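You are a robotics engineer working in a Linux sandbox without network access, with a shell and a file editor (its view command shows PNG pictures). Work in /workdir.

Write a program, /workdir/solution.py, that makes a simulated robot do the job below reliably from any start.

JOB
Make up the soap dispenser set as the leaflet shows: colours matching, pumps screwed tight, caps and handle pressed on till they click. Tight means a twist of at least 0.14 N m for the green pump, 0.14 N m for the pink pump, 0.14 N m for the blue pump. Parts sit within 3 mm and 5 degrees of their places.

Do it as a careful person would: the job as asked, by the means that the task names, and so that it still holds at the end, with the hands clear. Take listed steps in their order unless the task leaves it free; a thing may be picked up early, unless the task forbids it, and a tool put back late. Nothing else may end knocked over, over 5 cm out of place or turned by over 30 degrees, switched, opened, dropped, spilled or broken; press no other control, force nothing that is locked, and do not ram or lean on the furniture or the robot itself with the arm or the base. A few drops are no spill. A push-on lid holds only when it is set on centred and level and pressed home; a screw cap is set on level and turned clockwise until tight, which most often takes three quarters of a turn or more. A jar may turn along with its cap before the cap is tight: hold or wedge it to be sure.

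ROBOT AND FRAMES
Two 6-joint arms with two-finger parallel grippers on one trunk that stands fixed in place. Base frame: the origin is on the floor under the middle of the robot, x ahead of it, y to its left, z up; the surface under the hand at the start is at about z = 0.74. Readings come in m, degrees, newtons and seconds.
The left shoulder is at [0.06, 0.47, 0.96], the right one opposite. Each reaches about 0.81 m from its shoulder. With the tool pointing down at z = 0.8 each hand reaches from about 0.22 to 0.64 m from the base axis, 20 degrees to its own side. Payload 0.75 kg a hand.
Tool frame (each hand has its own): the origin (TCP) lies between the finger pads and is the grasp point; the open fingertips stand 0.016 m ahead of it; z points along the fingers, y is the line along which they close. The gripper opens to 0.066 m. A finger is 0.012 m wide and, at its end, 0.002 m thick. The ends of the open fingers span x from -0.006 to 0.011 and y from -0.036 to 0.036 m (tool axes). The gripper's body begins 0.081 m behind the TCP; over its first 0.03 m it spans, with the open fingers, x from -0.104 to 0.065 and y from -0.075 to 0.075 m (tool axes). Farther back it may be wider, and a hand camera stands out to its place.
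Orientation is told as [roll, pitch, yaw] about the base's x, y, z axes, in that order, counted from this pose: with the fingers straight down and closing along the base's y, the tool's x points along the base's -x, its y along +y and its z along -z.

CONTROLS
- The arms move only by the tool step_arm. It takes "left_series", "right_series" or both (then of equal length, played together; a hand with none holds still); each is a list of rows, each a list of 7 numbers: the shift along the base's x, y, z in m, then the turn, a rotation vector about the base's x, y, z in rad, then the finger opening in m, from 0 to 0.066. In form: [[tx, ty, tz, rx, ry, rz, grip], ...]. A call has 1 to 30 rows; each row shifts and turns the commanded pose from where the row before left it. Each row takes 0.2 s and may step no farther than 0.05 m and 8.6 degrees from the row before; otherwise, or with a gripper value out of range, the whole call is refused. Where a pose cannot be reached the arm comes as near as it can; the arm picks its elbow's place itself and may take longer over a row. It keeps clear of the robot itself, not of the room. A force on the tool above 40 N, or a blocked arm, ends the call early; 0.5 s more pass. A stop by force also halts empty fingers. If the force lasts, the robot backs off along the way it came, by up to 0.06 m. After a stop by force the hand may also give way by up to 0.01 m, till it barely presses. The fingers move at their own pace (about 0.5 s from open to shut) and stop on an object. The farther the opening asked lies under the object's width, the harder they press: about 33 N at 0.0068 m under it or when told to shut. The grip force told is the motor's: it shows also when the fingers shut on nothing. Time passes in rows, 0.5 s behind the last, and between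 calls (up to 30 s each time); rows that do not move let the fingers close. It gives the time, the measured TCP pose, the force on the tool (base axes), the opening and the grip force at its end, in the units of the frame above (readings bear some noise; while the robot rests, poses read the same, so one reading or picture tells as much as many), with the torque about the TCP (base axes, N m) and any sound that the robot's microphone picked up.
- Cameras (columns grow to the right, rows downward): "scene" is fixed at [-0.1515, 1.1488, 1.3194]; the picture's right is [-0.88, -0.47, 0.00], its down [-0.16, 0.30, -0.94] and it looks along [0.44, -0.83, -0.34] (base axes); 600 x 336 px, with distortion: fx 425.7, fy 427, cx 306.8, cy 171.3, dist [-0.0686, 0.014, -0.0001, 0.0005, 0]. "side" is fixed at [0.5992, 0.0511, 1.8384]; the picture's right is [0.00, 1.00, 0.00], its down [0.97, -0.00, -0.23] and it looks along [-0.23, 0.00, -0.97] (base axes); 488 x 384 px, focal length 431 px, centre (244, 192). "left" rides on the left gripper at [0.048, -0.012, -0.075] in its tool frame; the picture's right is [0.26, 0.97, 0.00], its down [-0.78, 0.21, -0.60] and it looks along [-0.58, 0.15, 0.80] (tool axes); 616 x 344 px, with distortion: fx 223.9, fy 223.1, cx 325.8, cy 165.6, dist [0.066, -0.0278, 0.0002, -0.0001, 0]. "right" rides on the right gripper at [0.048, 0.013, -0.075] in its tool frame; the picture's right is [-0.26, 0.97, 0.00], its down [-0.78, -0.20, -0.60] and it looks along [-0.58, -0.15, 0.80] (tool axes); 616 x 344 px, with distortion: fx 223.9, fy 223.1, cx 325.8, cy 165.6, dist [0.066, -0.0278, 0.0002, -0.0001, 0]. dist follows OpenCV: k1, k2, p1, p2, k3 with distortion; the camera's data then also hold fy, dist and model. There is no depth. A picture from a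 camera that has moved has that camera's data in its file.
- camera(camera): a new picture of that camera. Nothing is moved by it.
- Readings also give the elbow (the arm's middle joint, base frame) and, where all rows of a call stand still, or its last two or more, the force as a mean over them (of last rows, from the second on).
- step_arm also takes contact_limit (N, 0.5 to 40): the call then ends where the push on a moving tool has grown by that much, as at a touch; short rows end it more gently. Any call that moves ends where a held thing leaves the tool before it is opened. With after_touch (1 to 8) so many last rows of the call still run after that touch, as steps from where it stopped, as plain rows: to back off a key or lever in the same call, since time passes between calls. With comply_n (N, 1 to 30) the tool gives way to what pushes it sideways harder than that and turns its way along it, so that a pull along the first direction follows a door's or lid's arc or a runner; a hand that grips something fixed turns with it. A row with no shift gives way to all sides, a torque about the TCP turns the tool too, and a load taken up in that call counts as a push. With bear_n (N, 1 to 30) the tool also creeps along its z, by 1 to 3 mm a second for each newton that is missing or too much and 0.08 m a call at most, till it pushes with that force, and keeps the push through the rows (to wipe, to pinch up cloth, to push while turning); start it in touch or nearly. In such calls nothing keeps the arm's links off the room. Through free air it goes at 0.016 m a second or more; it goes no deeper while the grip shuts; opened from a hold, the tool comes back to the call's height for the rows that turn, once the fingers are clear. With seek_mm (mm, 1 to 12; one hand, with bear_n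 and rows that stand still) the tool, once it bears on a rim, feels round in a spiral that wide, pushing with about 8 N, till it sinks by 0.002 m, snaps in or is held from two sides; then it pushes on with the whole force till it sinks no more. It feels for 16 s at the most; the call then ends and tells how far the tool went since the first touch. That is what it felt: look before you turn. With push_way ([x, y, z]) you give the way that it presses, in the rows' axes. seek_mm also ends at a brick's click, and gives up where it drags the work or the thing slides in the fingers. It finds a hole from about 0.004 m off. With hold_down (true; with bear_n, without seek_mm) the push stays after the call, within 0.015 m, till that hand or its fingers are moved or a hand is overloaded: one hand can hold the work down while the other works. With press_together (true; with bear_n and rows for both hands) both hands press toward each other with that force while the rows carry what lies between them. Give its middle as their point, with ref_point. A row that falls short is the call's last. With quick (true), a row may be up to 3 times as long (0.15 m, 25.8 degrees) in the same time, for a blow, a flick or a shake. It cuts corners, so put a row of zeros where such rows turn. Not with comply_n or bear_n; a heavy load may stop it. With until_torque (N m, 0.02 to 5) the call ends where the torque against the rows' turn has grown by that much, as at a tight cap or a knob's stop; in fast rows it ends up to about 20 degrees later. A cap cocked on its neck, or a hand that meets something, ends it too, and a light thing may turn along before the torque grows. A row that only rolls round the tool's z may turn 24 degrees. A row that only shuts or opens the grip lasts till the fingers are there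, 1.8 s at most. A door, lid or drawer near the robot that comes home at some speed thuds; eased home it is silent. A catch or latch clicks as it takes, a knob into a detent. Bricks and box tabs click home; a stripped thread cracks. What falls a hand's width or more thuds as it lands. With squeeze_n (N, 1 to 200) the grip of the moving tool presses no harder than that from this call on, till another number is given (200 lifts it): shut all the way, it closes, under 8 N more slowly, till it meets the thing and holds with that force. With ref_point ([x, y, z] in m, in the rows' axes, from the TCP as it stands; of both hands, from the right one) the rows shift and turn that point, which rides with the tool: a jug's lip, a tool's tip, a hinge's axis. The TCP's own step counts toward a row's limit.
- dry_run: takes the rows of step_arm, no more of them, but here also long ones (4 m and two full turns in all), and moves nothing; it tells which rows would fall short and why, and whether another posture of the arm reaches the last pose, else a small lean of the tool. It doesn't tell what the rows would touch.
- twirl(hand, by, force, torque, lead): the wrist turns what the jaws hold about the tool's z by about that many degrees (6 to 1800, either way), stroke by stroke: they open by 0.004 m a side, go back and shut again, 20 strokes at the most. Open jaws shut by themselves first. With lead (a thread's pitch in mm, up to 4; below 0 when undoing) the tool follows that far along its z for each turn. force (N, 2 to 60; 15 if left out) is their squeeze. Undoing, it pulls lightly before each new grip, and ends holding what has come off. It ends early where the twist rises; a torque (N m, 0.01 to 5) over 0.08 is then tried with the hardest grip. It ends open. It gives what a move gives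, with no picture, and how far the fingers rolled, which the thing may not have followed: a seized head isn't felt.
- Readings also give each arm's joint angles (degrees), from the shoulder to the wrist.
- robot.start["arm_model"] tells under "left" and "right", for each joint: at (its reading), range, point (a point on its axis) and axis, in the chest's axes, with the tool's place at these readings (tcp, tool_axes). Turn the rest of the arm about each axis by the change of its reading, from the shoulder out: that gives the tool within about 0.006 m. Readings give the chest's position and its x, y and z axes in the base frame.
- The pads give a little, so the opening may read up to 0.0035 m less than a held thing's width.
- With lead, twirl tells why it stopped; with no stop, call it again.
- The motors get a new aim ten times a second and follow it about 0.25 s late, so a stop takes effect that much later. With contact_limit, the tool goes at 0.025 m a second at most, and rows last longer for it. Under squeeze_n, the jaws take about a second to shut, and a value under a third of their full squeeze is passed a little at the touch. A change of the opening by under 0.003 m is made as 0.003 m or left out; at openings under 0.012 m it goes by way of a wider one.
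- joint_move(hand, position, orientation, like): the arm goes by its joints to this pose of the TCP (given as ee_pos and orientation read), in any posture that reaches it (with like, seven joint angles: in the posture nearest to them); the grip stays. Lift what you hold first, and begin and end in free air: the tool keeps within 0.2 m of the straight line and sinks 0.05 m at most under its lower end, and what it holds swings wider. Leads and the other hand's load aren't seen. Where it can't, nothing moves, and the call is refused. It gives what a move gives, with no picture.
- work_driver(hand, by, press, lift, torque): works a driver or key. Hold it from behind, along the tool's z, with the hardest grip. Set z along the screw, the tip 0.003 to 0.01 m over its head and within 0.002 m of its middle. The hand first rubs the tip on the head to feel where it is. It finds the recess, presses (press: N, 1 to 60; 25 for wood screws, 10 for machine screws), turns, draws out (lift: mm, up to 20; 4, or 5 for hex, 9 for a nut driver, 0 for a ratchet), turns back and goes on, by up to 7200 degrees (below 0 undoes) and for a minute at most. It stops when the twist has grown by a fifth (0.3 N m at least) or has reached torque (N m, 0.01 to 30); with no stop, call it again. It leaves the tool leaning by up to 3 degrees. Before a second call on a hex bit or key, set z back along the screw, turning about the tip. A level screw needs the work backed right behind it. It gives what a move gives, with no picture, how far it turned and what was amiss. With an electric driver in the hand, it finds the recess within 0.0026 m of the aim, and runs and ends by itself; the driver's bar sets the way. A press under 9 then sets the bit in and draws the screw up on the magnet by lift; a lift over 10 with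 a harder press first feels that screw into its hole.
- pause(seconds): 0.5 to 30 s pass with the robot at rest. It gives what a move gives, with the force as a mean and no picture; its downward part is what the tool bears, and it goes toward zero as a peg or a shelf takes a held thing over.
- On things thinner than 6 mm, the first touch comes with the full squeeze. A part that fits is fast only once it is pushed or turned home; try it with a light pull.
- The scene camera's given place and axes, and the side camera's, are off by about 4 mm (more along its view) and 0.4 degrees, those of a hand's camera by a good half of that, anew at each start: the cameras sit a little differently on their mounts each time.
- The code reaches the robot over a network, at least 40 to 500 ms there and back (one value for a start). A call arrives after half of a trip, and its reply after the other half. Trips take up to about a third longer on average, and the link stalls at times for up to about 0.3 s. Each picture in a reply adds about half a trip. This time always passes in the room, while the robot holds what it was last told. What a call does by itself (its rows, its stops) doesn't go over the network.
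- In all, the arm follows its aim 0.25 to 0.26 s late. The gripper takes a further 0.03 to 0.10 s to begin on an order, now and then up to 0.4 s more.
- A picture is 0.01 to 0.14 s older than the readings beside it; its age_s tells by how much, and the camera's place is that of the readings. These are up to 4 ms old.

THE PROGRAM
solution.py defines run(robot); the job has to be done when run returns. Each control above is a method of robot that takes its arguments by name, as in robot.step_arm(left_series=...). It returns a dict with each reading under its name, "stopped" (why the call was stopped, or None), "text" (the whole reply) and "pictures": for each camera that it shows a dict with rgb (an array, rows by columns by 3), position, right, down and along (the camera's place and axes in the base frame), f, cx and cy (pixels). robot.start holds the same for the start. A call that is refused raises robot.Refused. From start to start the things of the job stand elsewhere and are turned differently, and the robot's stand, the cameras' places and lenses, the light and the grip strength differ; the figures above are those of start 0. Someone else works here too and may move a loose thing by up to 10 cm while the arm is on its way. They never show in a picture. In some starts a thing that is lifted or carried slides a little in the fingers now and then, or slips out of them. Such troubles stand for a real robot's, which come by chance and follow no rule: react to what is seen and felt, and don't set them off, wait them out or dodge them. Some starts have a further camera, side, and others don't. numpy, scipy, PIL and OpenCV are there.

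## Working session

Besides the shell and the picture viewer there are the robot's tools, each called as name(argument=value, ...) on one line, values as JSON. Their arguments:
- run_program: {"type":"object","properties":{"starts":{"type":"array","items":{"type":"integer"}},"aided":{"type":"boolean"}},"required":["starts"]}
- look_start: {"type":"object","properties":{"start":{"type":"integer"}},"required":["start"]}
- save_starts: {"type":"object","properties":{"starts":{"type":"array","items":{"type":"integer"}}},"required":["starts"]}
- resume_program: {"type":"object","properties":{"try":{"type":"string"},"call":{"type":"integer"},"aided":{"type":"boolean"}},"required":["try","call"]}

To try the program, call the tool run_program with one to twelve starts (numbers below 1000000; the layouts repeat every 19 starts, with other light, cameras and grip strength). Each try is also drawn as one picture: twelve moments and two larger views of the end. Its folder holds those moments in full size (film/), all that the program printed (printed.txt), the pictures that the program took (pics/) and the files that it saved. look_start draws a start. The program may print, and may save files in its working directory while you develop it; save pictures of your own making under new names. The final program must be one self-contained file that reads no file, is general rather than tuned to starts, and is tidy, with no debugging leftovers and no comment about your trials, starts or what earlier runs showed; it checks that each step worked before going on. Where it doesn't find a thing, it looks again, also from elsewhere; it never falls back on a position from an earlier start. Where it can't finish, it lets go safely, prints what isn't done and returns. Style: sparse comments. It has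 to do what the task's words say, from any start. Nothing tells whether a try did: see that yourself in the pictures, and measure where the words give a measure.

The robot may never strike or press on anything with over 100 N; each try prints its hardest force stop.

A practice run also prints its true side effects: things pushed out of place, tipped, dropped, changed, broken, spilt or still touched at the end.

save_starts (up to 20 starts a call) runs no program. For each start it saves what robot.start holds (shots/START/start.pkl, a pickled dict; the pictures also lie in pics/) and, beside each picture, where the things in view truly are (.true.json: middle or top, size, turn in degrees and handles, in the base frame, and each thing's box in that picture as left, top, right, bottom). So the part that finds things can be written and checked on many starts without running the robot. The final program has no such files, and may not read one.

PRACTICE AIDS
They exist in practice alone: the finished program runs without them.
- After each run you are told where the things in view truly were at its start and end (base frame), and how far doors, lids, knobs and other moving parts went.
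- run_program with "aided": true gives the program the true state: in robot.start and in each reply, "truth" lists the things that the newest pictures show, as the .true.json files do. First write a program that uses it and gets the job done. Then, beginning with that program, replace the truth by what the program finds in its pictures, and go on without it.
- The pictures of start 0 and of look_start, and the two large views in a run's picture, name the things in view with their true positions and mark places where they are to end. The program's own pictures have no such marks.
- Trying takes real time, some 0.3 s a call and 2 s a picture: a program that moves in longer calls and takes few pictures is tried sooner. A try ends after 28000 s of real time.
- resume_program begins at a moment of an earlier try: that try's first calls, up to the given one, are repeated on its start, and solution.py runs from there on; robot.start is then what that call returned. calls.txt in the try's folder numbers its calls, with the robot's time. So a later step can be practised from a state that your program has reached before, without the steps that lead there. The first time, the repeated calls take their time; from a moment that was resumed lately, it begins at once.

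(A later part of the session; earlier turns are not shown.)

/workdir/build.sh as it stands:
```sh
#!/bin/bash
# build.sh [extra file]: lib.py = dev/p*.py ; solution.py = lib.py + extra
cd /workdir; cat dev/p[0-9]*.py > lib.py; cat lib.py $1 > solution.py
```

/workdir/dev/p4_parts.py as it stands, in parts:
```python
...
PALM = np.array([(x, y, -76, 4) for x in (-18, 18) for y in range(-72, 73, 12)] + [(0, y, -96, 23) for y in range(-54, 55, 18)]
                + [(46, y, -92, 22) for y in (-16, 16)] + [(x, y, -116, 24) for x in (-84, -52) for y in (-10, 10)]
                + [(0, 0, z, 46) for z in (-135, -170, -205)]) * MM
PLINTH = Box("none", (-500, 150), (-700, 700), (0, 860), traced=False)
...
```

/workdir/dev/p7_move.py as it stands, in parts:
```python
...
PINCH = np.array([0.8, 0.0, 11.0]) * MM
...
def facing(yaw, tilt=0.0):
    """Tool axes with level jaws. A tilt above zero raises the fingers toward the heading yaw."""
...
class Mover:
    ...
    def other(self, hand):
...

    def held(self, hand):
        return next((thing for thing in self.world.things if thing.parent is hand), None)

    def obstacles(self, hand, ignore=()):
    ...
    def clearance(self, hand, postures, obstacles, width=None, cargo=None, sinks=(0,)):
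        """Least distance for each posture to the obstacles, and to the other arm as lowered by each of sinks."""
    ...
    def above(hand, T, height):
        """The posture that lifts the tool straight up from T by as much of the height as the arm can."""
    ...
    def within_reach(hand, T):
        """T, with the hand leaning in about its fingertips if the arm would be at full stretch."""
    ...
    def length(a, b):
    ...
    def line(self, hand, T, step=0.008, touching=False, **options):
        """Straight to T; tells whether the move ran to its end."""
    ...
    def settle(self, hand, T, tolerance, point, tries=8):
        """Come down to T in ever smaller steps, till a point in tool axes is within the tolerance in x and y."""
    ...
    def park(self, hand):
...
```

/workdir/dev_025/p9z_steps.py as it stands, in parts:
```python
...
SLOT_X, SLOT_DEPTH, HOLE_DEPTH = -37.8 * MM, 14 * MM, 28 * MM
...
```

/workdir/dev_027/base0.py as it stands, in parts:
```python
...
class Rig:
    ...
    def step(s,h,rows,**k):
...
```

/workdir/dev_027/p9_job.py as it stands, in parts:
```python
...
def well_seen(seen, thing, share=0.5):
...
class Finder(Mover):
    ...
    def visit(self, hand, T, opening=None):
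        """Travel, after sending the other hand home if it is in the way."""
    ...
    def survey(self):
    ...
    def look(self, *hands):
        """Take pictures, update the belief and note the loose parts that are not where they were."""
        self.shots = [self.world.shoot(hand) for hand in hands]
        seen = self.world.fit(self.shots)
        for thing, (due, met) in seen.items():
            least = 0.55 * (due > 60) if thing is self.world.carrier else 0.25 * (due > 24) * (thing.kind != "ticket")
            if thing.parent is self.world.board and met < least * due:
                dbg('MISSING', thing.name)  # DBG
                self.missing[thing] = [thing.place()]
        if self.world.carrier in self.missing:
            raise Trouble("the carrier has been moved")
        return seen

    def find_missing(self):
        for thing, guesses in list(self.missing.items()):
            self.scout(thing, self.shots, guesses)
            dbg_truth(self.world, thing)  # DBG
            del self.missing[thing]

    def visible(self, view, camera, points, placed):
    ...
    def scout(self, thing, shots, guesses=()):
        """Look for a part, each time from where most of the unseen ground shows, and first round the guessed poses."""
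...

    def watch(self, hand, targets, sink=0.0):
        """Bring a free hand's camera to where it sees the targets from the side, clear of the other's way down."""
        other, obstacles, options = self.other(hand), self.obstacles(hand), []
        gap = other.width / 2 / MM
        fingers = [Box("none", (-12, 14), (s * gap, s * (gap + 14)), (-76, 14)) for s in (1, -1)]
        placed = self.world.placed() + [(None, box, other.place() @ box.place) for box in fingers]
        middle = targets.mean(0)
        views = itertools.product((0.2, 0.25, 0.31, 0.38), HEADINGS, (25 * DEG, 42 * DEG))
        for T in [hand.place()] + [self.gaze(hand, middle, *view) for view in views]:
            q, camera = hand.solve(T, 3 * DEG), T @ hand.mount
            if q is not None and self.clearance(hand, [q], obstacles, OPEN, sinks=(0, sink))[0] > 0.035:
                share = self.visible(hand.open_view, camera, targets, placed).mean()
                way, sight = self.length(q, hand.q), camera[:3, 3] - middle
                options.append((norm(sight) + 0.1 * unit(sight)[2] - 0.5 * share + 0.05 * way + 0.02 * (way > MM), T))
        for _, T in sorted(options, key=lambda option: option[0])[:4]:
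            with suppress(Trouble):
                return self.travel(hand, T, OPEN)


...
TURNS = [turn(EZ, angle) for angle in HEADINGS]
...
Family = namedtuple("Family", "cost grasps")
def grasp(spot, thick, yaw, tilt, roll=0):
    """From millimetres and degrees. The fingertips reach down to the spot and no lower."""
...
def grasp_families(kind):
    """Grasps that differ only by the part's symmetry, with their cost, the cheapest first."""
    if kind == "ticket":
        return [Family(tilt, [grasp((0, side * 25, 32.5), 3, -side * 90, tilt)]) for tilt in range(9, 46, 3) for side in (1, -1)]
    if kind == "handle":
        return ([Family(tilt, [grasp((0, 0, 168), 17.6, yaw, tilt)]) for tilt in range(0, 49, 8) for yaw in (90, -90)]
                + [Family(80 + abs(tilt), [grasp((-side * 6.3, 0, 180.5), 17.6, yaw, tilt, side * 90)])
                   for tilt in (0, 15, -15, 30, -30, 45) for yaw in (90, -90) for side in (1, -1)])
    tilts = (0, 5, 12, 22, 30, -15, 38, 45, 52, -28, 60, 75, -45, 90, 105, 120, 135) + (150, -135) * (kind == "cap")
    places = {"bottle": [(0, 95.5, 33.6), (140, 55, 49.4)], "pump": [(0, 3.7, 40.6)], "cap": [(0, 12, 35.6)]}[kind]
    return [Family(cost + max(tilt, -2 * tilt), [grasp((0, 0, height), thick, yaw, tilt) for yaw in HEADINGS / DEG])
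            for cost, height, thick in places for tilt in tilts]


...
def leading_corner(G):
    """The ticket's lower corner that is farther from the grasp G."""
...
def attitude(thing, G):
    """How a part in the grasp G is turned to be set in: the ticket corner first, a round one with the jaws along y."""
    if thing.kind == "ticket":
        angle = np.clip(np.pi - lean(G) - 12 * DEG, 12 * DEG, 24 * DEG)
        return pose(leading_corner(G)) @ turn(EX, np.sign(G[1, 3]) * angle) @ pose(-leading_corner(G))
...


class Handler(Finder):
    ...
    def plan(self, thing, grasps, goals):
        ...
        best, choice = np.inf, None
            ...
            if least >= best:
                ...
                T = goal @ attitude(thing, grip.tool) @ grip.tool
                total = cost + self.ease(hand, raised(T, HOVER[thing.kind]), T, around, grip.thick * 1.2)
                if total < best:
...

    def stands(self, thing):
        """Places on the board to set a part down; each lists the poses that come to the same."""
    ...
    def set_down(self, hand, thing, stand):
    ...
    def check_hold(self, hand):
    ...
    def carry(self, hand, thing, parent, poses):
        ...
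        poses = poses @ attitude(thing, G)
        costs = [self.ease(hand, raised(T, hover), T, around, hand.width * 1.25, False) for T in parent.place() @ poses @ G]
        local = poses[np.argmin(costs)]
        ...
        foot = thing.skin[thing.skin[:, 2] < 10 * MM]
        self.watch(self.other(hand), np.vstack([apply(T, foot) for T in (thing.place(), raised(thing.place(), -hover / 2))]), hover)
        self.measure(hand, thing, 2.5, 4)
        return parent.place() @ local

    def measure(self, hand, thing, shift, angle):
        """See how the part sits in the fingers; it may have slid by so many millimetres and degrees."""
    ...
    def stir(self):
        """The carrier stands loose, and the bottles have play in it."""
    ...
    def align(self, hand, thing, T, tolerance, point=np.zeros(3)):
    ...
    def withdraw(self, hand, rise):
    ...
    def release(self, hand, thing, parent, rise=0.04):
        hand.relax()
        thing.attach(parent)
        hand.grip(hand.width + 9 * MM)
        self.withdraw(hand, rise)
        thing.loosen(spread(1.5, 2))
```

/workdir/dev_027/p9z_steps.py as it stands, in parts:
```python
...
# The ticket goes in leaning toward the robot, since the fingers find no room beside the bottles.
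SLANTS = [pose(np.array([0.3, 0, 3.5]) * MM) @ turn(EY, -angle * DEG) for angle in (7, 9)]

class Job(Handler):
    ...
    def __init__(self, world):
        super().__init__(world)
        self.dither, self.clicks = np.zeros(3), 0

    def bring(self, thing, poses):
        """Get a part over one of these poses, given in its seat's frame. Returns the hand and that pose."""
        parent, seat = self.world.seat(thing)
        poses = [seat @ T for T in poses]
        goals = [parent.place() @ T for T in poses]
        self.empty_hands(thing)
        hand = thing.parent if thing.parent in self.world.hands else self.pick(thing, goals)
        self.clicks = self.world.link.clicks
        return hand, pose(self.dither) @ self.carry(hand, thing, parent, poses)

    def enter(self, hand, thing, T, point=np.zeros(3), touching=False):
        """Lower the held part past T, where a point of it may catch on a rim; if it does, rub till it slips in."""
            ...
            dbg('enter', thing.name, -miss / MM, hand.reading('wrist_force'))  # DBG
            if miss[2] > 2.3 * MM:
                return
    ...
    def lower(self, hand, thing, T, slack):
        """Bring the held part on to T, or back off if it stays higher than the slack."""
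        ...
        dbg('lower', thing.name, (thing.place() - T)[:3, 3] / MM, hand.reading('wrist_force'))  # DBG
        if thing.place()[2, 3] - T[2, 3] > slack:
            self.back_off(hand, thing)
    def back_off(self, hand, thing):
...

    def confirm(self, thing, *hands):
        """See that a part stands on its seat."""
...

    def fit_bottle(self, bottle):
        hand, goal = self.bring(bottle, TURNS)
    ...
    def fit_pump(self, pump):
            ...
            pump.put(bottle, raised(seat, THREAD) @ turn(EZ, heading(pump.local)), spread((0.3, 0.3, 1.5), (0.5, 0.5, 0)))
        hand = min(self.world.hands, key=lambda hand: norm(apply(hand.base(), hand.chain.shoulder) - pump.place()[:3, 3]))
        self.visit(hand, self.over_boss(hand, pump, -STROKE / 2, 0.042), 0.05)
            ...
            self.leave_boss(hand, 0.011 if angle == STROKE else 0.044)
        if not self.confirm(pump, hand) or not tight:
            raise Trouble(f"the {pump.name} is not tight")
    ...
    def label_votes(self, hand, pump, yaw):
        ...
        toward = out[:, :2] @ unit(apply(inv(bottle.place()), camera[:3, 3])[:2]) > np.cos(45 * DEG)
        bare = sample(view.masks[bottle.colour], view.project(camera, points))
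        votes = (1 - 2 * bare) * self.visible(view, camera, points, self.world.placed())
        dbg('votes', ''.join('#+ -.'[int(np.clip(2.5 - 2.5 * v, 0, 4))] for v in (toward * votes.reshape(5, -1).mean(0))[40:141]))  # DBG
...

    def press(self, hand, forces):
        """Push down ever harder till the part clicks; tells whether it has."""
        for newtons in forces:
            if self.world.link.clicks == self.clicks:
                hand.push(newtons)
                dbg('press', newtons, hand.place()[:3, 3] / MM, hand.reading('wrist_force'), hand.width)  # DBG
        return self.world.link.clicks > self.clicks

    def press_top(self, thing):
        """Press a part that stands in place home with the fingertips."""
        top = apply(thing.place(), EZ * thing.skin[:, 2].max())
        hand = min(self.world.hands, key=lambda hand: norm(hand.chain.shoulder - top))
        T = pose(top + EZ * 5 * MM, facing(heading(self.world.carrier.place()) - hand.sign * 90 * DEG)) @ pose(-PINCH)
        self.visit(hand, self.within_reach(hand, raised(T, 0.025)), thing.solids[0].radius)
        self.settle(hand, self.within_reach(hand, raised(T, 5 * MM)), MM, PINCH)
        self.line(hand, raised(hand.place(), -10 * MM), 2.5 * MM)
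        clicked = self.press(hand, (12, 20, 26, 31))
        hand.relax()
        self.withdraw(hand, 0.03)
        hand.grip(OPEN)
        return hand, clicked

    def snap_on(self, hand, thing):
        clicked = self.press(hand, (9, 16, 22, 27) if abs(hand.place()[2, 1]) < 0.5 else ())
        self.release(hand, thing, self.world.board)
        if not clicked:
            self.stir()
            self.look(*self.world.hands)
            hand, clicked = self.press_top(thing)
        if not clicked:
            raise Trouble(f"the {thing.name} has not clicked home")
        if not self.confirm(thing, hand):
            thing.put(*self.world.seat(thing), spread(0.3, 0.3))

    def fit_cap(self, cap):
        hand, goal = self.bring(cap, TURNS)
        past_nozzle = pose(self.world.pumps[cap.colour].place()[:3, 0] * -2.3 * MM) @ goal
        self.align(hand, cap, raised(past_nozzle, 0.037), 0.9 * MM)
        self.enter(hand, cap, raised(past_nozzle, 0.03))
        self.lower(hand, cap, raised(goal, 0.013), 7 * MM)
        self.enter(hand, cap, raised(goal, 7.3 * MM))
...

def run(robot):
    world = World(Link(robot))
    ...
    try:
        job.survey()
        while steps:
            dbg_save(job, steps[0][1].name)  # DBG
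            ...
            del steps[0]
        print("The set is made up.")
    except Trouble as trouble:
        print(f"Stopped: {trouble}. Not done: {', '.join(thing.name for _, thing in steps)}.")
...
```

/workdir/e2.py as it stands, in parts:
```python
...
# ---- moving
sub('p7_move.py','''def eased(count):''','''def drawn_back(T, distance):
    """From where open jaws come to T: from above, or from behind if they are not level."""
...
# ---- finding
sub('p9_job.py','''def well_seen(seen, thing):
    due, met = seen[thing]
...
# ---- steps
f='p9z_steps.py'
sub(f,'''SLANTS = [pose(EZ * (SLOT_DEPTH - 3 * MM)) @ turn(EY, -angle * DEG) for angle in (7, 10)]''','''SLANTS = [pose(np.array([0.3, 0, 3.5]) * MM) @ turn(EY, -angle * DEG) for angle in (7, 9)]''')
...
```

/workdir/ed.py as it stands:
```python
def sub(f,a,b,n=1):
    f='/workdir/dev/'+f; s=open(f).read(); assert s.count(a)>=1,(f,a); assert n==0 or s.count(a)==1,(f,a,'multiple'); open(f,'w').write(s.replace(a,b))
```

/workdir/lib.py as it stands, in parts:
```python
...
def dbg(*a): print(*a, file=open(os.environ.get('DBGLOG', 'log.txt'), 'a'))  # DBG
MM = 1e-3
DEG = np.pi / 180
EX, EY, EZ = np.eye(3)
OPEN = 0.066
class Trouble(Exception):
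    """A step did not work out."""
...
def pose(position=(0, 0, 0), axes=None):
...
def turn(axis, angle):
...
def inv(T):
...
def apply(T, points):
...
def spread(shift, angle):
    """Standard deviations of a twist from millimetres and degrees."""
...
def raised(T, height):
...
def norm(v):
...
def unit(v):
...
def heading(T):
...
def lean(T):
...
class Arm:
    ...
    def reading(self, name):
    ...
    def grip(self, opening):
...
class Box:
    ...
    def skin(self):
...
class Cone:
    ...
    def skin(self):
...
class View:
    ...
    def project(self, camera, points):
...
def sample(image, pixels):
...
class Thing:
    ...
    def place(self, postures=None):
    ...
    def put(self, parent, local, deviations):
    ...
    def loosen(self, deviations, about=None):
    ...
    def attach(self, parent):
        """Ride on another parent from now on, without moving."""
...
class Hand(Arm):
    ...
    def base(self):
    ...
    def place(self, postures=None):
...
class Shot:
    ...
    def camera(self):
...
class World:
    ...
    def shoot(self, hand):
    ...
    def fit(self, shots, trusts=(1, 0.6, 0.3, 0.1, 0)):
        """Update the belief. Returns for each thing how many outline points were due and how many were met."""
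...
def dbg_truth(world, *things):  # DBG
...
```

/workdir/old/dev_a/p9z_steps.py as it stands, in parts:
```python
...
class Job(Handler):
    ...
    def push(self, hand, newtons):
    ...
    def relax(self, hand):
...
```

```bash
cd /workdir && grep -B1 "^MISSING" runs/027*/log.txt runs/026_start36/log.txt | cut -c10-190 | grep -v "^$" | head -30; grep -c "^search" runs/027*/log.txt; cat ks.py; cat ksall.sh
```

```text
start40/log.txt-fit 428 ['l', 'r'] boar:82/149 carr:38/79 tick:30/49 hand:16/18 grbo:19/31 pibo:37/47 blbo:4/45 grpu:9/9 pipu:8/11 blpu:7/16 grca:19/21 pica:9/11 blca:11/49
start40/log.txt:MISSING carrier
start40/log.txt-fit 436 ['l', 'r'] boar:87/156 carr:39/80 tick:32/44 hand:15/19 grbo:19/29 pibo:38/42 blbo:8/50 grpu:9/9 pipu:11/11 blpu:4/12 grca:14/21 pica:13/15 blca:16/37
start40/log.txt:MISSING carrier
start40/log.txt-fit 444 ['l', 'r'] boar:83/151 carr:39/78 tick:33/48 hand:16/18 grbo:19/36 pibo:36/46 blbo:4/45 grpu:9/9 pipu:12/13 blpu:6/13 grca:19/21 pica:9/11 blca:23/50
start40/log.txt:MISSING carrier
start40/log.txt-fit 452 ['l', 'r'] boar:79/156 carr:35/81 tick:37/48 hand:26/36 grbo:11/27 pibo:35/40 blbo:4/44 grpu:6/6 pipu:11/11 blpu:9/14 grca:15/22 pica:8/11 blca:10/43
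start40/log.txt:MISSING carrier
start40/log.txt-fit 460 ['l', 'r'] boar:81/147 carr:36/76 tick:33/45 hand:17/19 grbo:19/35 pibo:36/44 blbo:9/49 grpu:9/9 pipu:12/13 blpu:9/15 grca:16/21 pica:10/12 blca:24/51
start40/log.txt:MISSING carrier
start40/log.txt-fit 471 ['l', 'r'] boar:86/150 carr:38/78 tick:33/45 hand:17/19 grbo:20/33 pibo:32/45 blbo:6/48 grpu:9/9 pipu:11/12 blpu:8/15 grca:15/21 pica:10/11 blca:20/50
start40/log.txt:MISSING carrier
start40/log.txt-fit 488 ['l', 'r'] boar:74/146 carr:48/101 tick:12/40 hand:40/53 grbo:8/24 pibo:21/35 blbo:2/45 blpu:6/16 pica:0/6 blca:2/9
start40/log.txt:MISSING carrier
start42/log.txt-fit 505 ['l', 'r'] boar:68/164 carr:40/80 tick:33/45 grbo:7/50 pibo:29/48 blbo:20/26 grpu:7/21 pipu:11/13 blpu:9/9 grca:2/40 pica:14/18 blca:22/22
start42/log.txt:MISSING carrier
start42/log.txt-fit 512 ['l', 'r'] boar:73/170 carr:41/81 tick:27/41 grbo:7/49 pibo:30/43 blbo:22/26 grpu:11/20 pipu:13/14 blpu:9/9 grca:14/42 pica:7/11 blca:22/22
start42/log.txt:MISSING carrier
start42/log.txt-fit 519 ['l', 'r'] boar:81/159 carr:37/83 tick:32/47 hand:17/21 grbo:7/44 pibo:29/42 blbo:16/23 grpu:7/24 pipu:13/13 blpu:7/7 grca:18/51 pica:9/13 blca:21/22
start42/log.txt:MISSING carrier
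start42/log.txt-fit 526 ['l', 'r'] boar:73/169 carr:40/80 tick:33/45 grbo:11/53 pibo:28/45 blbo:21/26 grpu:9/20 pipu:11/14 blpu:9/9 grca:22/48 pica:9/11 blca:23/23
start42/log.txt:MISSING carrier
start42/log.txt-fit 534 ['l', 'r'] boar:79/156 carr:34/81 tick:28/45 hand:16/19 grbo:10/48 pibo:22/39 blbo:15/22 grpu:13/25 pipu:9/13 blpu:6/7 grca:14/47 pica:9/11 blca:19/22
start42/log.txt:MISSING carrier
start42/log.txt-fit 542 ['l', 'r'] boar:71/144 carr:28/75 tick:32/48 grbo:11/49 pibo:29/38 blbo:15/20 grpu:15/24 pipu:12/13 blpu:7/8 grca:21/56 blca:12/21
start42/log.txt:MISSING carrier
start42/log.txt-fit 548 ['l', 'r'] boar:68/157 carr:34/80 tick:33/47 hand:16/20 grbo:7/43 pibo:31/39 blbo:15/21 grpu:8/25 pipu:12/13 blpu:7/7 grca:16/45 pica:10/22 blca:21/22
start42/log.txt:MISSING carrier
start43/log.txt-fit 493 ['l', 'r'] boar:85/156 carr:39/80 tick:28/43 hand:18/20 grbo:21/21 pibo:24/41 blbo:3/45 grpu:10/10 pipu:11/11 blpu:1/9 grca:17/22 pica:9/10 blca:9/34
start43/log.txt:MISSING carrier
runs/027_start39/log.txt:6
runs/027_start40/log.txt:19
runs/027_start42/log.txt:19
runs/027_start43/log.txt:18
runs/027_start44/log.txt:11
runs/027_start45/log.txt:7
runs/027_start47/log.txt:9
runs/027_start84/log.txt:6
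# kinematic dry run of the whole job: ks.py starts...
import os; os.environ['DBGLOG']='/tmp/ks%d.txt'%os.getpid()
import inspect, sys, json, time, pickle
import lib
from lib import *
LOG=[]
lib.dbg=lambda *a: LOG.append(' '.join(map(str,a)))
lib.dbg_truth=lambda *a: None
lib.dbg_rel=lambda *a: ''
class FLink:
    def __init__(s,st): s.read=dict(st); s.clicks=0; s.calls=0; s.rows=0; s.pics=0
realq=Arm.q.fget
Arm.q=property(lambda s: s.__dict__.setdefault('_q',None) if s.__dict__.get('_q') is not None else realq(s))
Arm.width=property(lambda s: s.__dict__.get('_w',OPEN))
def follow(s,path,touching=False,force=(0,0,0),rest=1,opening=None,**o):
    path=list(path) or [s.q]
    job=s.link.job; th=job.held(s)
    if s.opening>0: s._w=s.opening
    if job.world.board.known:
        fine=np.vstack([np.linspace(a,b,3)[1:] for a,b in zip([s.q]+list(path),path)])
        ign=[job.cur]+[sys._getframe(k).f_locals.get('thing') for k in (1,2,3,4) if k<len(inspect.stack(0))]
        c=job.clearance(s,fine,job.obstacles(s,ign)).min()
        if c<1*MM:
            who=[t.name for t in job.world.things if t.known and t is not job.cur and job.clearance(s,fine,[(so,T) for tt,so,T in job.world.placed() if tt is t],sinks=()).min()<1*MM]
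            who+=[s.side[0]]+[sys._getframe(k).f_code.co_name for k in (1,2)]
            job.near[(job.cur.name,tuple(who))]=min(job.near.get((job.cur.name,tuple(who)),9),round(c/MM,1))
    if opening: s.opening=s._w=opening
    s._q=np.array(path[-1]); s.goal=s._q; s.link.calls+=1; s.link.rows+=len(path)+rest
    s.link.read['stopped']='torque' if 'until_torque' in o else None
    if force[2]<-8 and job.cur.kind in('cap','handle'): s.link.clicks+=1
    return True
Arm.follow=follow
def grip(s,o):
    s.opening=o; j=s.link.job; s.link.calls+=1; s.link.rows+=3
    s._w=o if o>0 else sys._getframe(1).f_locals.get('thick',BOSS+MM)-MM
Arm.grip=grip
class Seen(dict):
    def __missing__(s,k): return (50,50)
def look(s,*h): s.world.link.pics+=len(h); return Seen()
Finder.look=look
def face(s,h,p):
    for side in (h.sign,-h.sign):
        T = pose(p.place()[:3, 3] + EZ * 0.07, facing(-side*45*DEG)) @ pose(EX * 0.06 - PINCH)
        s.visit(h, s.within_reach(h, T), OPEN)
    s.visit(h, s.over_boss(h, p, -STROKE/2, 0.042), 0.05); s.turn_pump(h,p,-STROKE/2,3,0); s.leave_boss(h,.044)
    s.visit(h, s.within_reach(h, T), OPEN)
Job.face_label=face
def setup(S,seed=0):
    st=pickle.load(open(f'shots/{S}/start.pkl','rb')); link=FLink(st); w=World(link); job=Job(w); link.job=job; job.cur=w.board; job.near={}
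    tr={}
    for c,s in itertools.product(('left','right','scene','side'),(S%19,S%19+19)):
        tr.update({t['name']:t for t in json.load(open(f'shots/{s}/pics/000_{c}.true.json'))['things']})
    for h in w.hands: job.park(h)
    rng=np.random.default_rng(S+seed); w.belief.x[:36]=rng.normal(0,1,36)*np.sqrt(np.diag(w.belief.P)[:36])
    o=np.r_[tr['bottle carrier']['centre'][:2],.749]+[.006,0,0]; z=np.zeros(6)
    w.board.put(None,pose(o),z); w.carrier.put(w.board,pose(),z)
    w.ticket.put(w.board,pose(np.r_[TICKET_STAND,0]*MM),z); w.handle.put(w.board,pose(np.r_[HANDLE_STAND,0]*MM),z)
    for t in w.things[4:]:
        u=tr[t.name]; c=np.array(u['centre'])-o
        if u['tilt']>45: T=pose(c)@turn(EZ,(u['yaw']+float(os.environ.get('LY',0)))*DEG)@turn(EY,90*DEG)@pose(-EZ*.053)
        else: T=pose((c[0],c[1],RACK_TOP*MM*(t.kind=='pump')))
        t.put(w.board,T,z)
    return w,job
if __name__=='__main__':
  for S in map(int,sys.argv[1:]):
    LOG.clear(); t0=time.process_time(); w,job=setup(S)
    steps=([(job.fit_bottle,b) for b in w.bottles.values()]+[(job.fit_pump,p) for p in w.pumps.values()]+[(job.fit_cap,c) for c in w.caps.values()]+[(job.fit_ticket,w.ticket),(job.fit_handle,w.handle)])
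    out=[]
    for f,t in steps:
        job.cur=t; n=len(LOG)
        try: job.persist(f,t)
        except Trouble as e:
            out.append(f'FAIL {t.name} {e}'); t.put(*w.seat(t),np.zeros(6))
        pl=[l.split() for l in LOG[n:] if l.startswith('plan')]; tb={l.split(' ',2)[2] for l in LOG[n:] if l.startswith('TROUBLE')}
        if pl:
            p=pl[-1]; i=p.index('tilt'); out.append(f"{t.kind[0]}:{p[i-2]}{p[i-1][0]}{p[i+1]}"+(f'x{len(pl)}' if len(pl)>1 else '')+(str(tb) if tb else ''))
    print(S,w.board.place()[:2,3],' '.join(out),'| calls',w.link.calls,'rows',w.link.rows,'pics',w.link.pics,'cpu %.0f'%(time.process_time()-t0),job.near or '',flush=True)
    open(f'/tmp/ks_{S}.txt','w').write('\n'.join(LOG))
#!/bin/bash
cd /workdir; ./build.sh; export OMP_NUM_THREADS=1 OPENBLAS_NUM_THREADS=1
timeout 560 python3 ks.py 0 1 2 3 4 5 6 7 8 9 > /tmp/a.txt 2>&1 &
timeout 560 python3 ks.py 10 11 12 13 14 15 16 17 18 > /tmp/b.txt 2>&1; wait; cat /tmp/a.txt /tmp/b.txt | sed 's/np.float64//g'
```

```bash
cd /workdir && python3 - <<'E'
from ed import sub
# --- finder
sub('p9_job.py','''            least = 0.55 * (due > 60) if thing is self.world.carrier else 0.25 * (due > 24) * (thing.kind != "ticket")
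            if thing.parent is self.world.board and met < least * due:''','''            least = 0.6 * (due > 60) if thing is self.world.carrier else 0.28 * (due > 24) * (thing.kind != "ticket")
            if thing.parent is self.world.board and met < least * thing.typical * due:''')
sub('p9_job.py','''            self.scout(thing, self.shots, guesses)
''','''            self.scout(thing, self.shots, guesses)
            if thing is self.world.carrier and norm((thing.place() - guesses[0])[:3, 3]) < 4 * MM:
                thing.typical *= 0.7
''')
sub('p9_job.py','''    def watch(self, hand, targets, sink=0.0):
        """Bring a free hand's camera to where it sees the targets from the side, clear of the other's way down."""''',
'''    def watch(self, hand, targets, sink=0.0, crosswise=False):
        """Bring a free hand's camera to where it sees the targets from the side, clear of the other's way down."""''')
sub('p9_job.py','''        middle = targets.mean(0)
''','''        middle = targets.mean(0)
        last_sight = crosswise * unit((apply(hand.place(), hand.mount[:3, 3]) - middle)[:2])
''')
sub('p9_job.py','''                share = self.visible(hand.open_view, camera, targets, placed).mean()
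                way, sight = self.length(q, hand.q), camera[:3, 3] - middle
''','''                way, sight = self.length(q, hand.q), camera[:3, 3] - middle
                share = self.visible(hand.open_view, camera, targets, placed).mean() * (1 - (unit(sight[:2]) @ last_sight) ** 2)
''')
# --- grasps
sub('p9_job.py','''        return [Family(tilt, [grasp((0, side * 25, 32.5), 3, -side * 90, tilt)]) for tilt in range(9, 46, 3) for side in (1, -1)]''',
'''        return [Family(cost, [grasp((0, side * 27, 34.5), 3, -side * 90, tilt)])
                for cost, tilt in zip(range(0, 30, 3), (15, 18, 12, 21, 24, 27, 30, 33, 36, 39)) for side in (1, -1)]''')
sub('p9_job.py','np.clip(np.pi - lean(G) - 12 * DEG, 12 * DEG, 24 * DEG)','np.clip(np.pi - lean(G) - 12 * DEG, 13 * DEG, 24 * DEG)')
sub('p9_job.py','T, around, grip.thick * 1.2)','T, around, min(grip.thick * 1.4, 0.06))')
sub('p9_job.py','T, around, hand.width * 1.25, False) for T in parent.place() @ poses @ G]','T, around, min(hand.width * 1.5, 0.06), False) for T in parent.place() @ poses @ G]')
sub('p9_job.py','''        self.watch(self.other(hand), np.vstack([apply(T, foot) for T in (thing.place(), raised(thing.place(), -hover / 2))]), hover)
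        self.measure(hand, thing, 2.5, 4)
''','''        targets = np.vstack([apply(T, foot) for T in (thing.place(), raised(thing.place(), -hover / 2))])
        self.watch(self.other(hand), targets, hover)
        self.measure(hand, thing, 2.5, 4)
        if thing.kind == "handle" and parent is self.world.carrier:
            self.watch(self.other(hand), targets, hover, True)
            self.look(self.other(hand))
            dbg_truth(self.world, thing)  # DBG
''')
sub('p9_job.py','''        hand.relax()
        thing.attach(parent)
        hand.grip(hand.width + 9 * MM)
''','''        """Open as wide as there is room for, since a fingertip that brushes a thin cap can hook it."""
        hand.relax()
        around = self.obstacles(hand)
        thing.attach(parent)
        widths = np.minimum(hand.width + np.arange(24, 8, -3) * MM, OPEN)
        hand.grip(max(widths, key=lambda width: min(self.clearance(hand, [hand.q], around, width, sinks=())[0], 2 * MM) + 0.05 * width))
''')
# --- steps
sub('p9z_steps.py','np.array([0.3, 0, 3.5])','np.array([0.3, 0, 7.5])')
sub('p9z_steps.py','''        self.dither, self.clicks = np.zeros(3), 0
''','''        self.dither, self.clicks = np.zeros(3), 0

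    @property
    def clicked(self):
        """Whether a click has been heard in this step."""
        return self.world.link.clicks > self.clicks
''')
sub('p9z_steps.py','''        self.clicks = self.world.link.clicks
        return hand, pose''','''        return hand, pose''')
sub('p9z_steps.py','if miss[2] > 2.3 * MM:','if miss[2] > 2.3 * MM or self.clicked:')
sub('p9z_steps.py','if thing.place()[2, 3] - T[2, 3] > slack:','if thing.place()[2, 3] - T[2, 3] > slack and not self.clicked:')
s=open('dev/p9z_steps.py').read()
def between(a,b,new):
    global s
    i=s.index(a); j=s.index(b,i); s=s[:i]+new+s[j:]
between('    def confirm(','    def fit_bottle','''    def confirm(self, thing, hands, proud=0.0):
        """See that a part stands on its seat, or about this far proud of it."""
        parent, seat = self.world.seat(thing)
        seat = raised(seat, proud) @ turn(EZ, heading(inv(parent.place()) @ thing.place()) * (thing.kind == "pump"))
        self.stir()
        thing.put(parent, seat, spread((0.3, 0.3, 3), (1, 1, 0)))
        seen = self.look(*hands)
        height = (thing.place() - parent.place() @ seat)[2, 3]
        dbg('confirm', thing.name, seen[thing], round(height / MM, 1)); dbg_truth(self.world, thing, self.world.carrier)  # DBG
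        thing.put(parent, seat, spread((0.1, 0.1, 0.3), (0.2, 0.2, 0)))
        return well_seen(seen, thing) and abs(height) < 2.5 * MM + proud

    def sits(self, thing, hand, proud=0.0):
        """Confirm a part, from two sides if need be."""
        if self.confirm(thing, [hand], proud):
            return True
        with suppress(Trouble):
            self.withdraw(hand, 0.03)
        self.watch(self.other(hand), apply(thing.place(), thing.skin))
        return self.confirm(thing, self.world.hands, proud)

    def insist(self, thing, hand, proud=0.0):
        """A part that is not seen in its place counts as loose again."""
        if not self.sits(thing, hand, proud):
            thing.attach(self.world.board)
            thing.loosen(spread(5, 8))
            if not well_seen(self.world.fit(self.shots), thing):
                self.missing[thing] = [thing.place()]
            raise Trouble(f"the {thing.name} is not in its place")

''')
between('    def press(','def run(','''    def press(self, hand, forces):
        """Push down ever harder till the part clicks."""
        for newtons in forces:
            if not self.clicked and hand.reading("wrist_force")[2] < 32:
                hand.push(newtons)
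                dbg('press', newtons, hand.place()[:3, 3] / MM, hand.reading('wrist_force'), hand.width)  # DBG

    def press_top(self, thing):
        """Press a part that stands in place home with the fingertips. Returns the hand."""
        top = apply(thing.place(), EZ * thing.skin[:, 2].max())
        hand = self.nearest(top)
        T = pose(top + EZ * 5 * MM, facing(heading(self.world.carrier.place()) - hand.sign * 90 * DEG)) @ pose(-PINCH)
        self.visit(hand, self.within_reach(hand, raised(T, 0.025)), thing.solids[0].radius)
        self.settle(hand, self.within_reach(hand, raised(T, 5 * MM)), MM, PINCH)
        self.line(hand, raised(hand.place(), -8 * MM), 2.5 * MM)
        self.press(hand, (10, 17, 23, 28, 33, 38))
        hand.relax()
        self.withdraw(hand, 0.03)
        hand.grip(OPEN)
        return hand

    def snap_on(self, thing):
        """Press a part that has been set on home: in the grip, and failing that from above."""
        hand = thing.parent if thing.parent in self.world.hands else self.nearest(thing.place()[:3, 3])
        if self.held(hand):
            self.press(hand, (9, 16, 22) if abs(hand.place()[2, 1]) < 0.5 else ())
            self.release(hand, thing, self.world.board, 0.045)
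        if not self.clicked:
            self.insist(thing, hand, 3.5 * MM)
            hand = self.press_top(thing)
        if not self.clicked:
            raise Trouble(f"the {thing.name} has not clicked home")
        if not self.sits(thing, hand):
            print(f"The {thing.name} has clicked, but does not show well in its place.")

    def fit_cap(self, cap):
        if not self.clicked:
            hand, goal = self.bring(cap, TURNS)
            past_nozzle = pose(self.world.pumps[cap.colour].place()[:3, 0] * -2.3 * MM) @ goal
            self.align(hand, cap, raised(past_nozzle, 0.037), 0.9 * MM)
            self.enter(hand, cap, raised(past_nozzle, 0.03))
            self.lower(hand, cap, raised(goal, 0.013), 7 * MM)
            self.enter(hand, cap, raised(goal, 7.3 * MM))
        self.snap_on(cap)

    def fit_ticket(self, ticket):
        """One corner goes into the slot and on to its end; let go, the ticket then drops in."""
        carrier, seat = self.world.seat(ticket)
        hand, goal = self.bring(ticket, SLANTS)
        corner = leading_corner(inv(ticket.place()) @ hand.place())
        onward = carrier.place()[:3, :3] @ unit(corner)
        short = pose(-7 * MM * onward) @ goal
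        self.align(hand, ticket, pose((-2 * MM, 0, 0.026)) @ short, np.array([2, 4]) * MM, corner)
        self.align(hand, ticket, raised(short, 10 * MM), np.array([0.7, 3]) * MM, corner)
        self.enter(hand, ticket, raised(short, 5.5 * MM), corner)
        self.lower(hand, ticket, pose(1.5 * MM * (onward - EZ)) @ goal, 7 * MM)
        self.measure(hand, ticket, 0.7, 3)
        near, far = apply(inv(carrier.place() @ seat) @ ticket.place(), [corner, -corner])
        dbg('corners', near / MM, far / MM)  # DBG
        if near[2] > SLOT_DEPTH - 2.5 * MM or abs(near[0]) > 3 * MM or abs(far[0]) > 5 * MM:
            self.back_off(hand, ticket)
        ticket.attach(self.world.board)
        hand.grip(7 * MM)
        self.line(hand, pose(goal[:3, 2] * (0.03, 0, 0.03)) @ hand.place())
        self.insist(ticket, self.other(hand))

    def fit_handle(self, handle):
        if not self.clicked:
            hand, goal = self.bring(handle, TURNS[::12])
            self.align(hand, handle, raised(goal, HOLE_DEPTH + 4 * MM), 0.8 * MM)
            self.enter(hand, handle, raised(goal, HOLE_DEPTH - 2 * MM))
            self.lower(hand, handle, raised(goal, 2 * MM), 8 * MM)
        self.snap_on(handle)

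    def persist(self, step, thing):
        """Try a step again after trouble, every third time with a new grasp."""
        self.clicks = self.world.link.clicks
        for attempt in range(9):
            self.dither = self.random.normal(0, 0.2 * MM * max(attempt - 1, 0), 3) * (1, 1, 0)
            try:
                for hand in self.world.hands:
                    self.check_hold(hand)
                self.find_missing()
                if attempt % 3 == 0 and not self.clicked:
                    self.empty_hands()
                return step(thing)
            except Trouble as trouble:
                dbg('TROUBLE', self.world.link.calls, trouble)  # DBG
                last = trouble
        raise last

    def inspect(self, parts):
        """Look the set over from two sides; returns the parts that do not show in their places."""
        for hand in self.world.hands:
            self.watch(hand, np.vstack([apply(part.place(), part.skin[::4]) for part in parts]))
        self.stir()
        seen = self.world.fit([self.world.shoot(hand) for hand in self.world.hands])
        return [part for part in parts if seen[part][0] > 24 and not well_seen(seen, part, 0.4)]

    def empty_hands(self, keep=None):
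        for hand in self.world.hands:
            thing = self.held(hand)
            for stand in self.stands(thing)[:8] if thing not in (None, keep) else []:
                with suppress(Trouble):
                    if self.held(hand):
                        self.set_down(hand, thing, stand)

    def clear_hands(self):
        """Put down what is held, at worst on whatever is below it, and draw both hands back."""
        self.empty_hands()
        for hand in self.world.hands:
            try:
                thing = self.held(hand)
                if thing:
                    height = apply(inv(self.world.board.place()) @ thing.place(), thing.skin)[:, 2].min()
                    self.line(hand, raised(hand.place(), -height), 4 * MM, contact_limit=8)
                    self.release(hand, thing, self.world.board)
                self.park(hand)
            except Trouble as trouble:
                print(f"Not parked: {trouble}.")


''')
s=s.replace('''        print("The set is made up.")
''','''        amiss = ", ".join(thing.name for thing in job.inspect(parts))
        print(f"Not seen in place at the end: {amiss}." if amiss else "The set is made up.")
''').replace('''    try:
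        job.survey()''','''    parts = [thing for _, thing in steps]
    try:
        job.survey()''')
s=s.replace('''        hand = min(self.world.hands, key=lambda hand: norm(apply(hand.base(), hand.chain.shoulder) - pump.place()[:3, 3]))''','''        hand = self.nearest(pump.place()[:3, 3])''')
s=s.replace('if not self.confirm(pump, hand) or not tight:','if not self.sits(pump, hand) or not tight:')
s=s.replace('''        bare = sample(view.masks[bottle.colour], view.project(camera, points))
        votes = (1 - 2 * bare) * self''','''        white = np.clip((0.17 - sample(view.saturation, view.project(camera, points))) / 0.04, -1, 1)
        votes = white * self''')
open('dev/p9z_steps.py','w').write(s)
sub('p7_move.py','''    def held(self, hand):''','''    def nearest(self, point):
        return min(self.world.hands, key=lambda hand: norm(apply(hand.base(), hand.chain.shoulder) - point))

    def held(self, hand):''')
E
./ksall.sh | cut -c1-330
```

```text
0 [0.36 0.08] b:3l0 b:3l0 b:5l0 p:64r38 p:45r22 p:30r12 c:51r38 c:29r22 c:37r5 t:27l15 h:6l0 | calls 348 rows 3049 pics 56 cpu 35 
1 [ 0.36 -0.07] b:29l22 b:27l22 b:44l30 p:26r12 p:13r0 p:13r0 c:10r5 c:1r0 c:3r0 t:26r15 h:41l24 | calls 346 rows 3077 pics 56 cpu 32 
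2 [ 0.31 -0.02] b:4l0 b:9l5 b:24l12 p:27r12 p:14r0 p:13r0 c:13r5 c:6r5 c:1r0 t:25l15 h:18l8 | calls 348 rows 3392 pics 56 cpu 82 
3 [ 0.31 -0.07] b:40l12 b:21l12 b:36l30 p:15r0 p:13r0 p:13r0 c:3r0 c:1r0 c:4r0 t:26r15 h:33l24 | calls 346 rows 3160 pics 56 cpu 38 
4 [0.31 0.08] b:33l22 b:3l0 b:3l0 p:58r30 p:39r22 p:25r12 c:62r30 c:27r22 c:9r5 t:26l15 h:5l0 | calls 348 rows 3111 pics 56 cpu 54 
5 [ 0.31 -0.12] b:3r0 b:41l30 b:56l38 p:13r0 p:13r0 p:13r0 c:28r22 c:1r0 c:0r0 t:26r15 h:45l32 | calls 346 rows 3280 pics 56 cpu 60 
6 [ 0.41 -0.12] b:31l22 b:51l45x4 b:79l52 p:22r5 p:13r0 p:13r0 c:15r5 c:3r0 c:3r0 t:29r15 h:138l90 | calls 366 rows 3318 pics 60 cpu 37 {('pink bottle', ('board', 'handle', 'l', 'line', 'set_down')): (0.1), ('pink bottle', ('board', 'handle', 'l', 'relax', 'release')): (0.1)}
7 [ 0.41 -0.07] b:22l12 b:73l38 b:57l38 p:31r12 p:18r5 p:13r0 c:14r12 c:8r0 c:5r0 t:35r15 h:54l32 | calls 346 rows 3211 pics 56 cpu 67 
8 [0.36 0.03] b:240l75 b:21l12 b:16l12 p:49r30 p:33r12 p:20r5 c:38r30 c:17r12 c:4r0 t:26l15 h:13l0 | calls 347 rows 3106 pics 56 cpu 48 
9 [ 0.41 -0.02] b:8l5 b:28l22x4 b:36l22 p:43r22 p:29r12 p:17r0 c:28r22 c:65r30 c:1r0 t:49l36 h:123l90 | calls 367 rows 3364 pics 60 cpu 45 {('pink bottle', ('board', 'handle', 'l', 'line', 'set_down')): (0.1), ('pink bottle', ('board', 'handle', 'l', 'relax', 'release')): (0.1)}
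10 [ 0.31 -0.02] b:3l0 b:8l5 b:23l12 p:29r12 p:15r0 p:13r0 c:13r12 c:1r0 c:0r0 t:25l15 h:18l8 | calls 346 rows 3158 pics 56 cpu 63 
11 [ 0.31 -0.02] b:3l0 b:8l5 b:23l12 p:29r12 p:15r0 p:13r0 c:15r5 c:1r0 c:9r0 t:25r15 h:18l8 | calls 347 rows 3155 pics 56 cpu 61 
12 [ 0.41 -0.02] b:8l5 b:22l12 b:36l22 p:44r22 p:31r12 p:18r5 c:27r22 c:14r12 c:32r5 t:51r36 h:38l24 | calls 346 rows 3166 pics 56 cpu 62 
13 [0.31 0.08] b:5l0 b:3l0 b:10l0 p:56r30 p:38r22 p:24r5 c:46r30 c:29r12 c:8r5 t:26l15 h:5l0 | calls 348 rows 3147 pics 56 cpu 48 
14 [0.36 0.03] b:4l0 b:4l0 b:24l5 p:49r30 p:33r12 p:20r5 c:35r30 c:20r12 c:4r0 t:26l15 h:12l0 | calls 347 rows 3144 pics 56 cpu 38 
15 [ 0.31 -0.07] b:8l0 b:42l22 b:38l30 p:15r0 p:13r0 p:14r0 c:1r0 c:1r0 c:1r0 t:26r15 h:34l24 | calls 347 rows 3280 pics 56 cpu 51 
16 [ 0.31 -0.07] b:6l0 b:20l12 b:37l22 p:16r0 p:13r0 p:13r0 c:0r0 c:20r12 c:8r0 t:26r15 h:32l16 | calls 346 rows 3222 pics 56 cpu 51 
17 [0.41 0.08] b:3l0 b:4l0 b:12l5 p:72r45 p:54r30 p:39r22 c:63r45 c:85r22 c:23r22 t:27l15 h:10l0 | calls 348 rows 3002 pics 56 cpu 31 
18 [0.36 0.03] b:25l12 b:3l0 b:16l12 p:48r30 p:33r12 p:19r5 c:36r22 c:35r12 c:5r0 t:26l15 h:13l0 | calls 347 rows 3094 pics 56 cpu 47 
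```

```bash
cd /workdir
python3 - <<'E'
from ed import sub
sub('p9_job.py','''        return [Family(cost, [grasp((0, side * 27, 34.5), 3, -side * 90, tilt)])
                for cost, tilt in zip(range(0, 30, 3), (15, 18, 12, 21, 24, 27, 30, 33, 36, 39)) for side in (1, -1)]''','''        return [Family(3 * (tilt - 15), [grasp((0, side * 27, 34.5), 3, -side * 90, tilt)])
                for tilt in range(15, 40, 3) for side in (1, -1)]''')
E
./build.sh; export OMP_NUM_THREADS=1 OPENBLAS_NUM_THREADS=1; (python3 ks.py 9 28 > /tmp/a.txt 2>&1 &  python3 ks.py 12 31 > /tmp/b.txt 2>&1; wait); cut -c1-150 /tmp/a.txt /tmp/b.txt; df -h . | tail -1; du -sh runs
```

```text
9 [ 0.41 -0.02] b:8l5 b:28l22x4 b:36l22 p:43r22 p:29r12 p:17r0 c:28r22 c:65r30 c:1r0 t:82l30 h:123l90 | calls 367 rows 3362 pics 60 cpu 44 {('pink bot
28 [ 0.41 -0.02] b:8l5 b:28l22x4 b:35l22 p:41r22 p:28r12 p:16r0 c:29r22 c:58r22 c:1r0 t:76r21 h:123l90 | calls 367 rows 3381 pics 60 cpu 46 {('pink bo
12 [ 0.41 -0.02] b:8l5 b:22l12 b:36l22 p:44r22 p:31r12 p:18r5 c:27r22 c:14r12 c:32r5 t:84r30 h:38l24 | calls 346 rows 3155 pics 56 cpu 60 
31 [ 0.41 -0.02] b:9l5 b:22l12 b:35l30 p:43r22 p:30r12 p:18r0 c:27r22 c:14r12 c:28r5 t:84r30 h:38l24 | calls 347 rows 3144 pics 56 cpu 38 
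/dev/vda        252G  8.4G   73G  11% /
6.8G	runs
```

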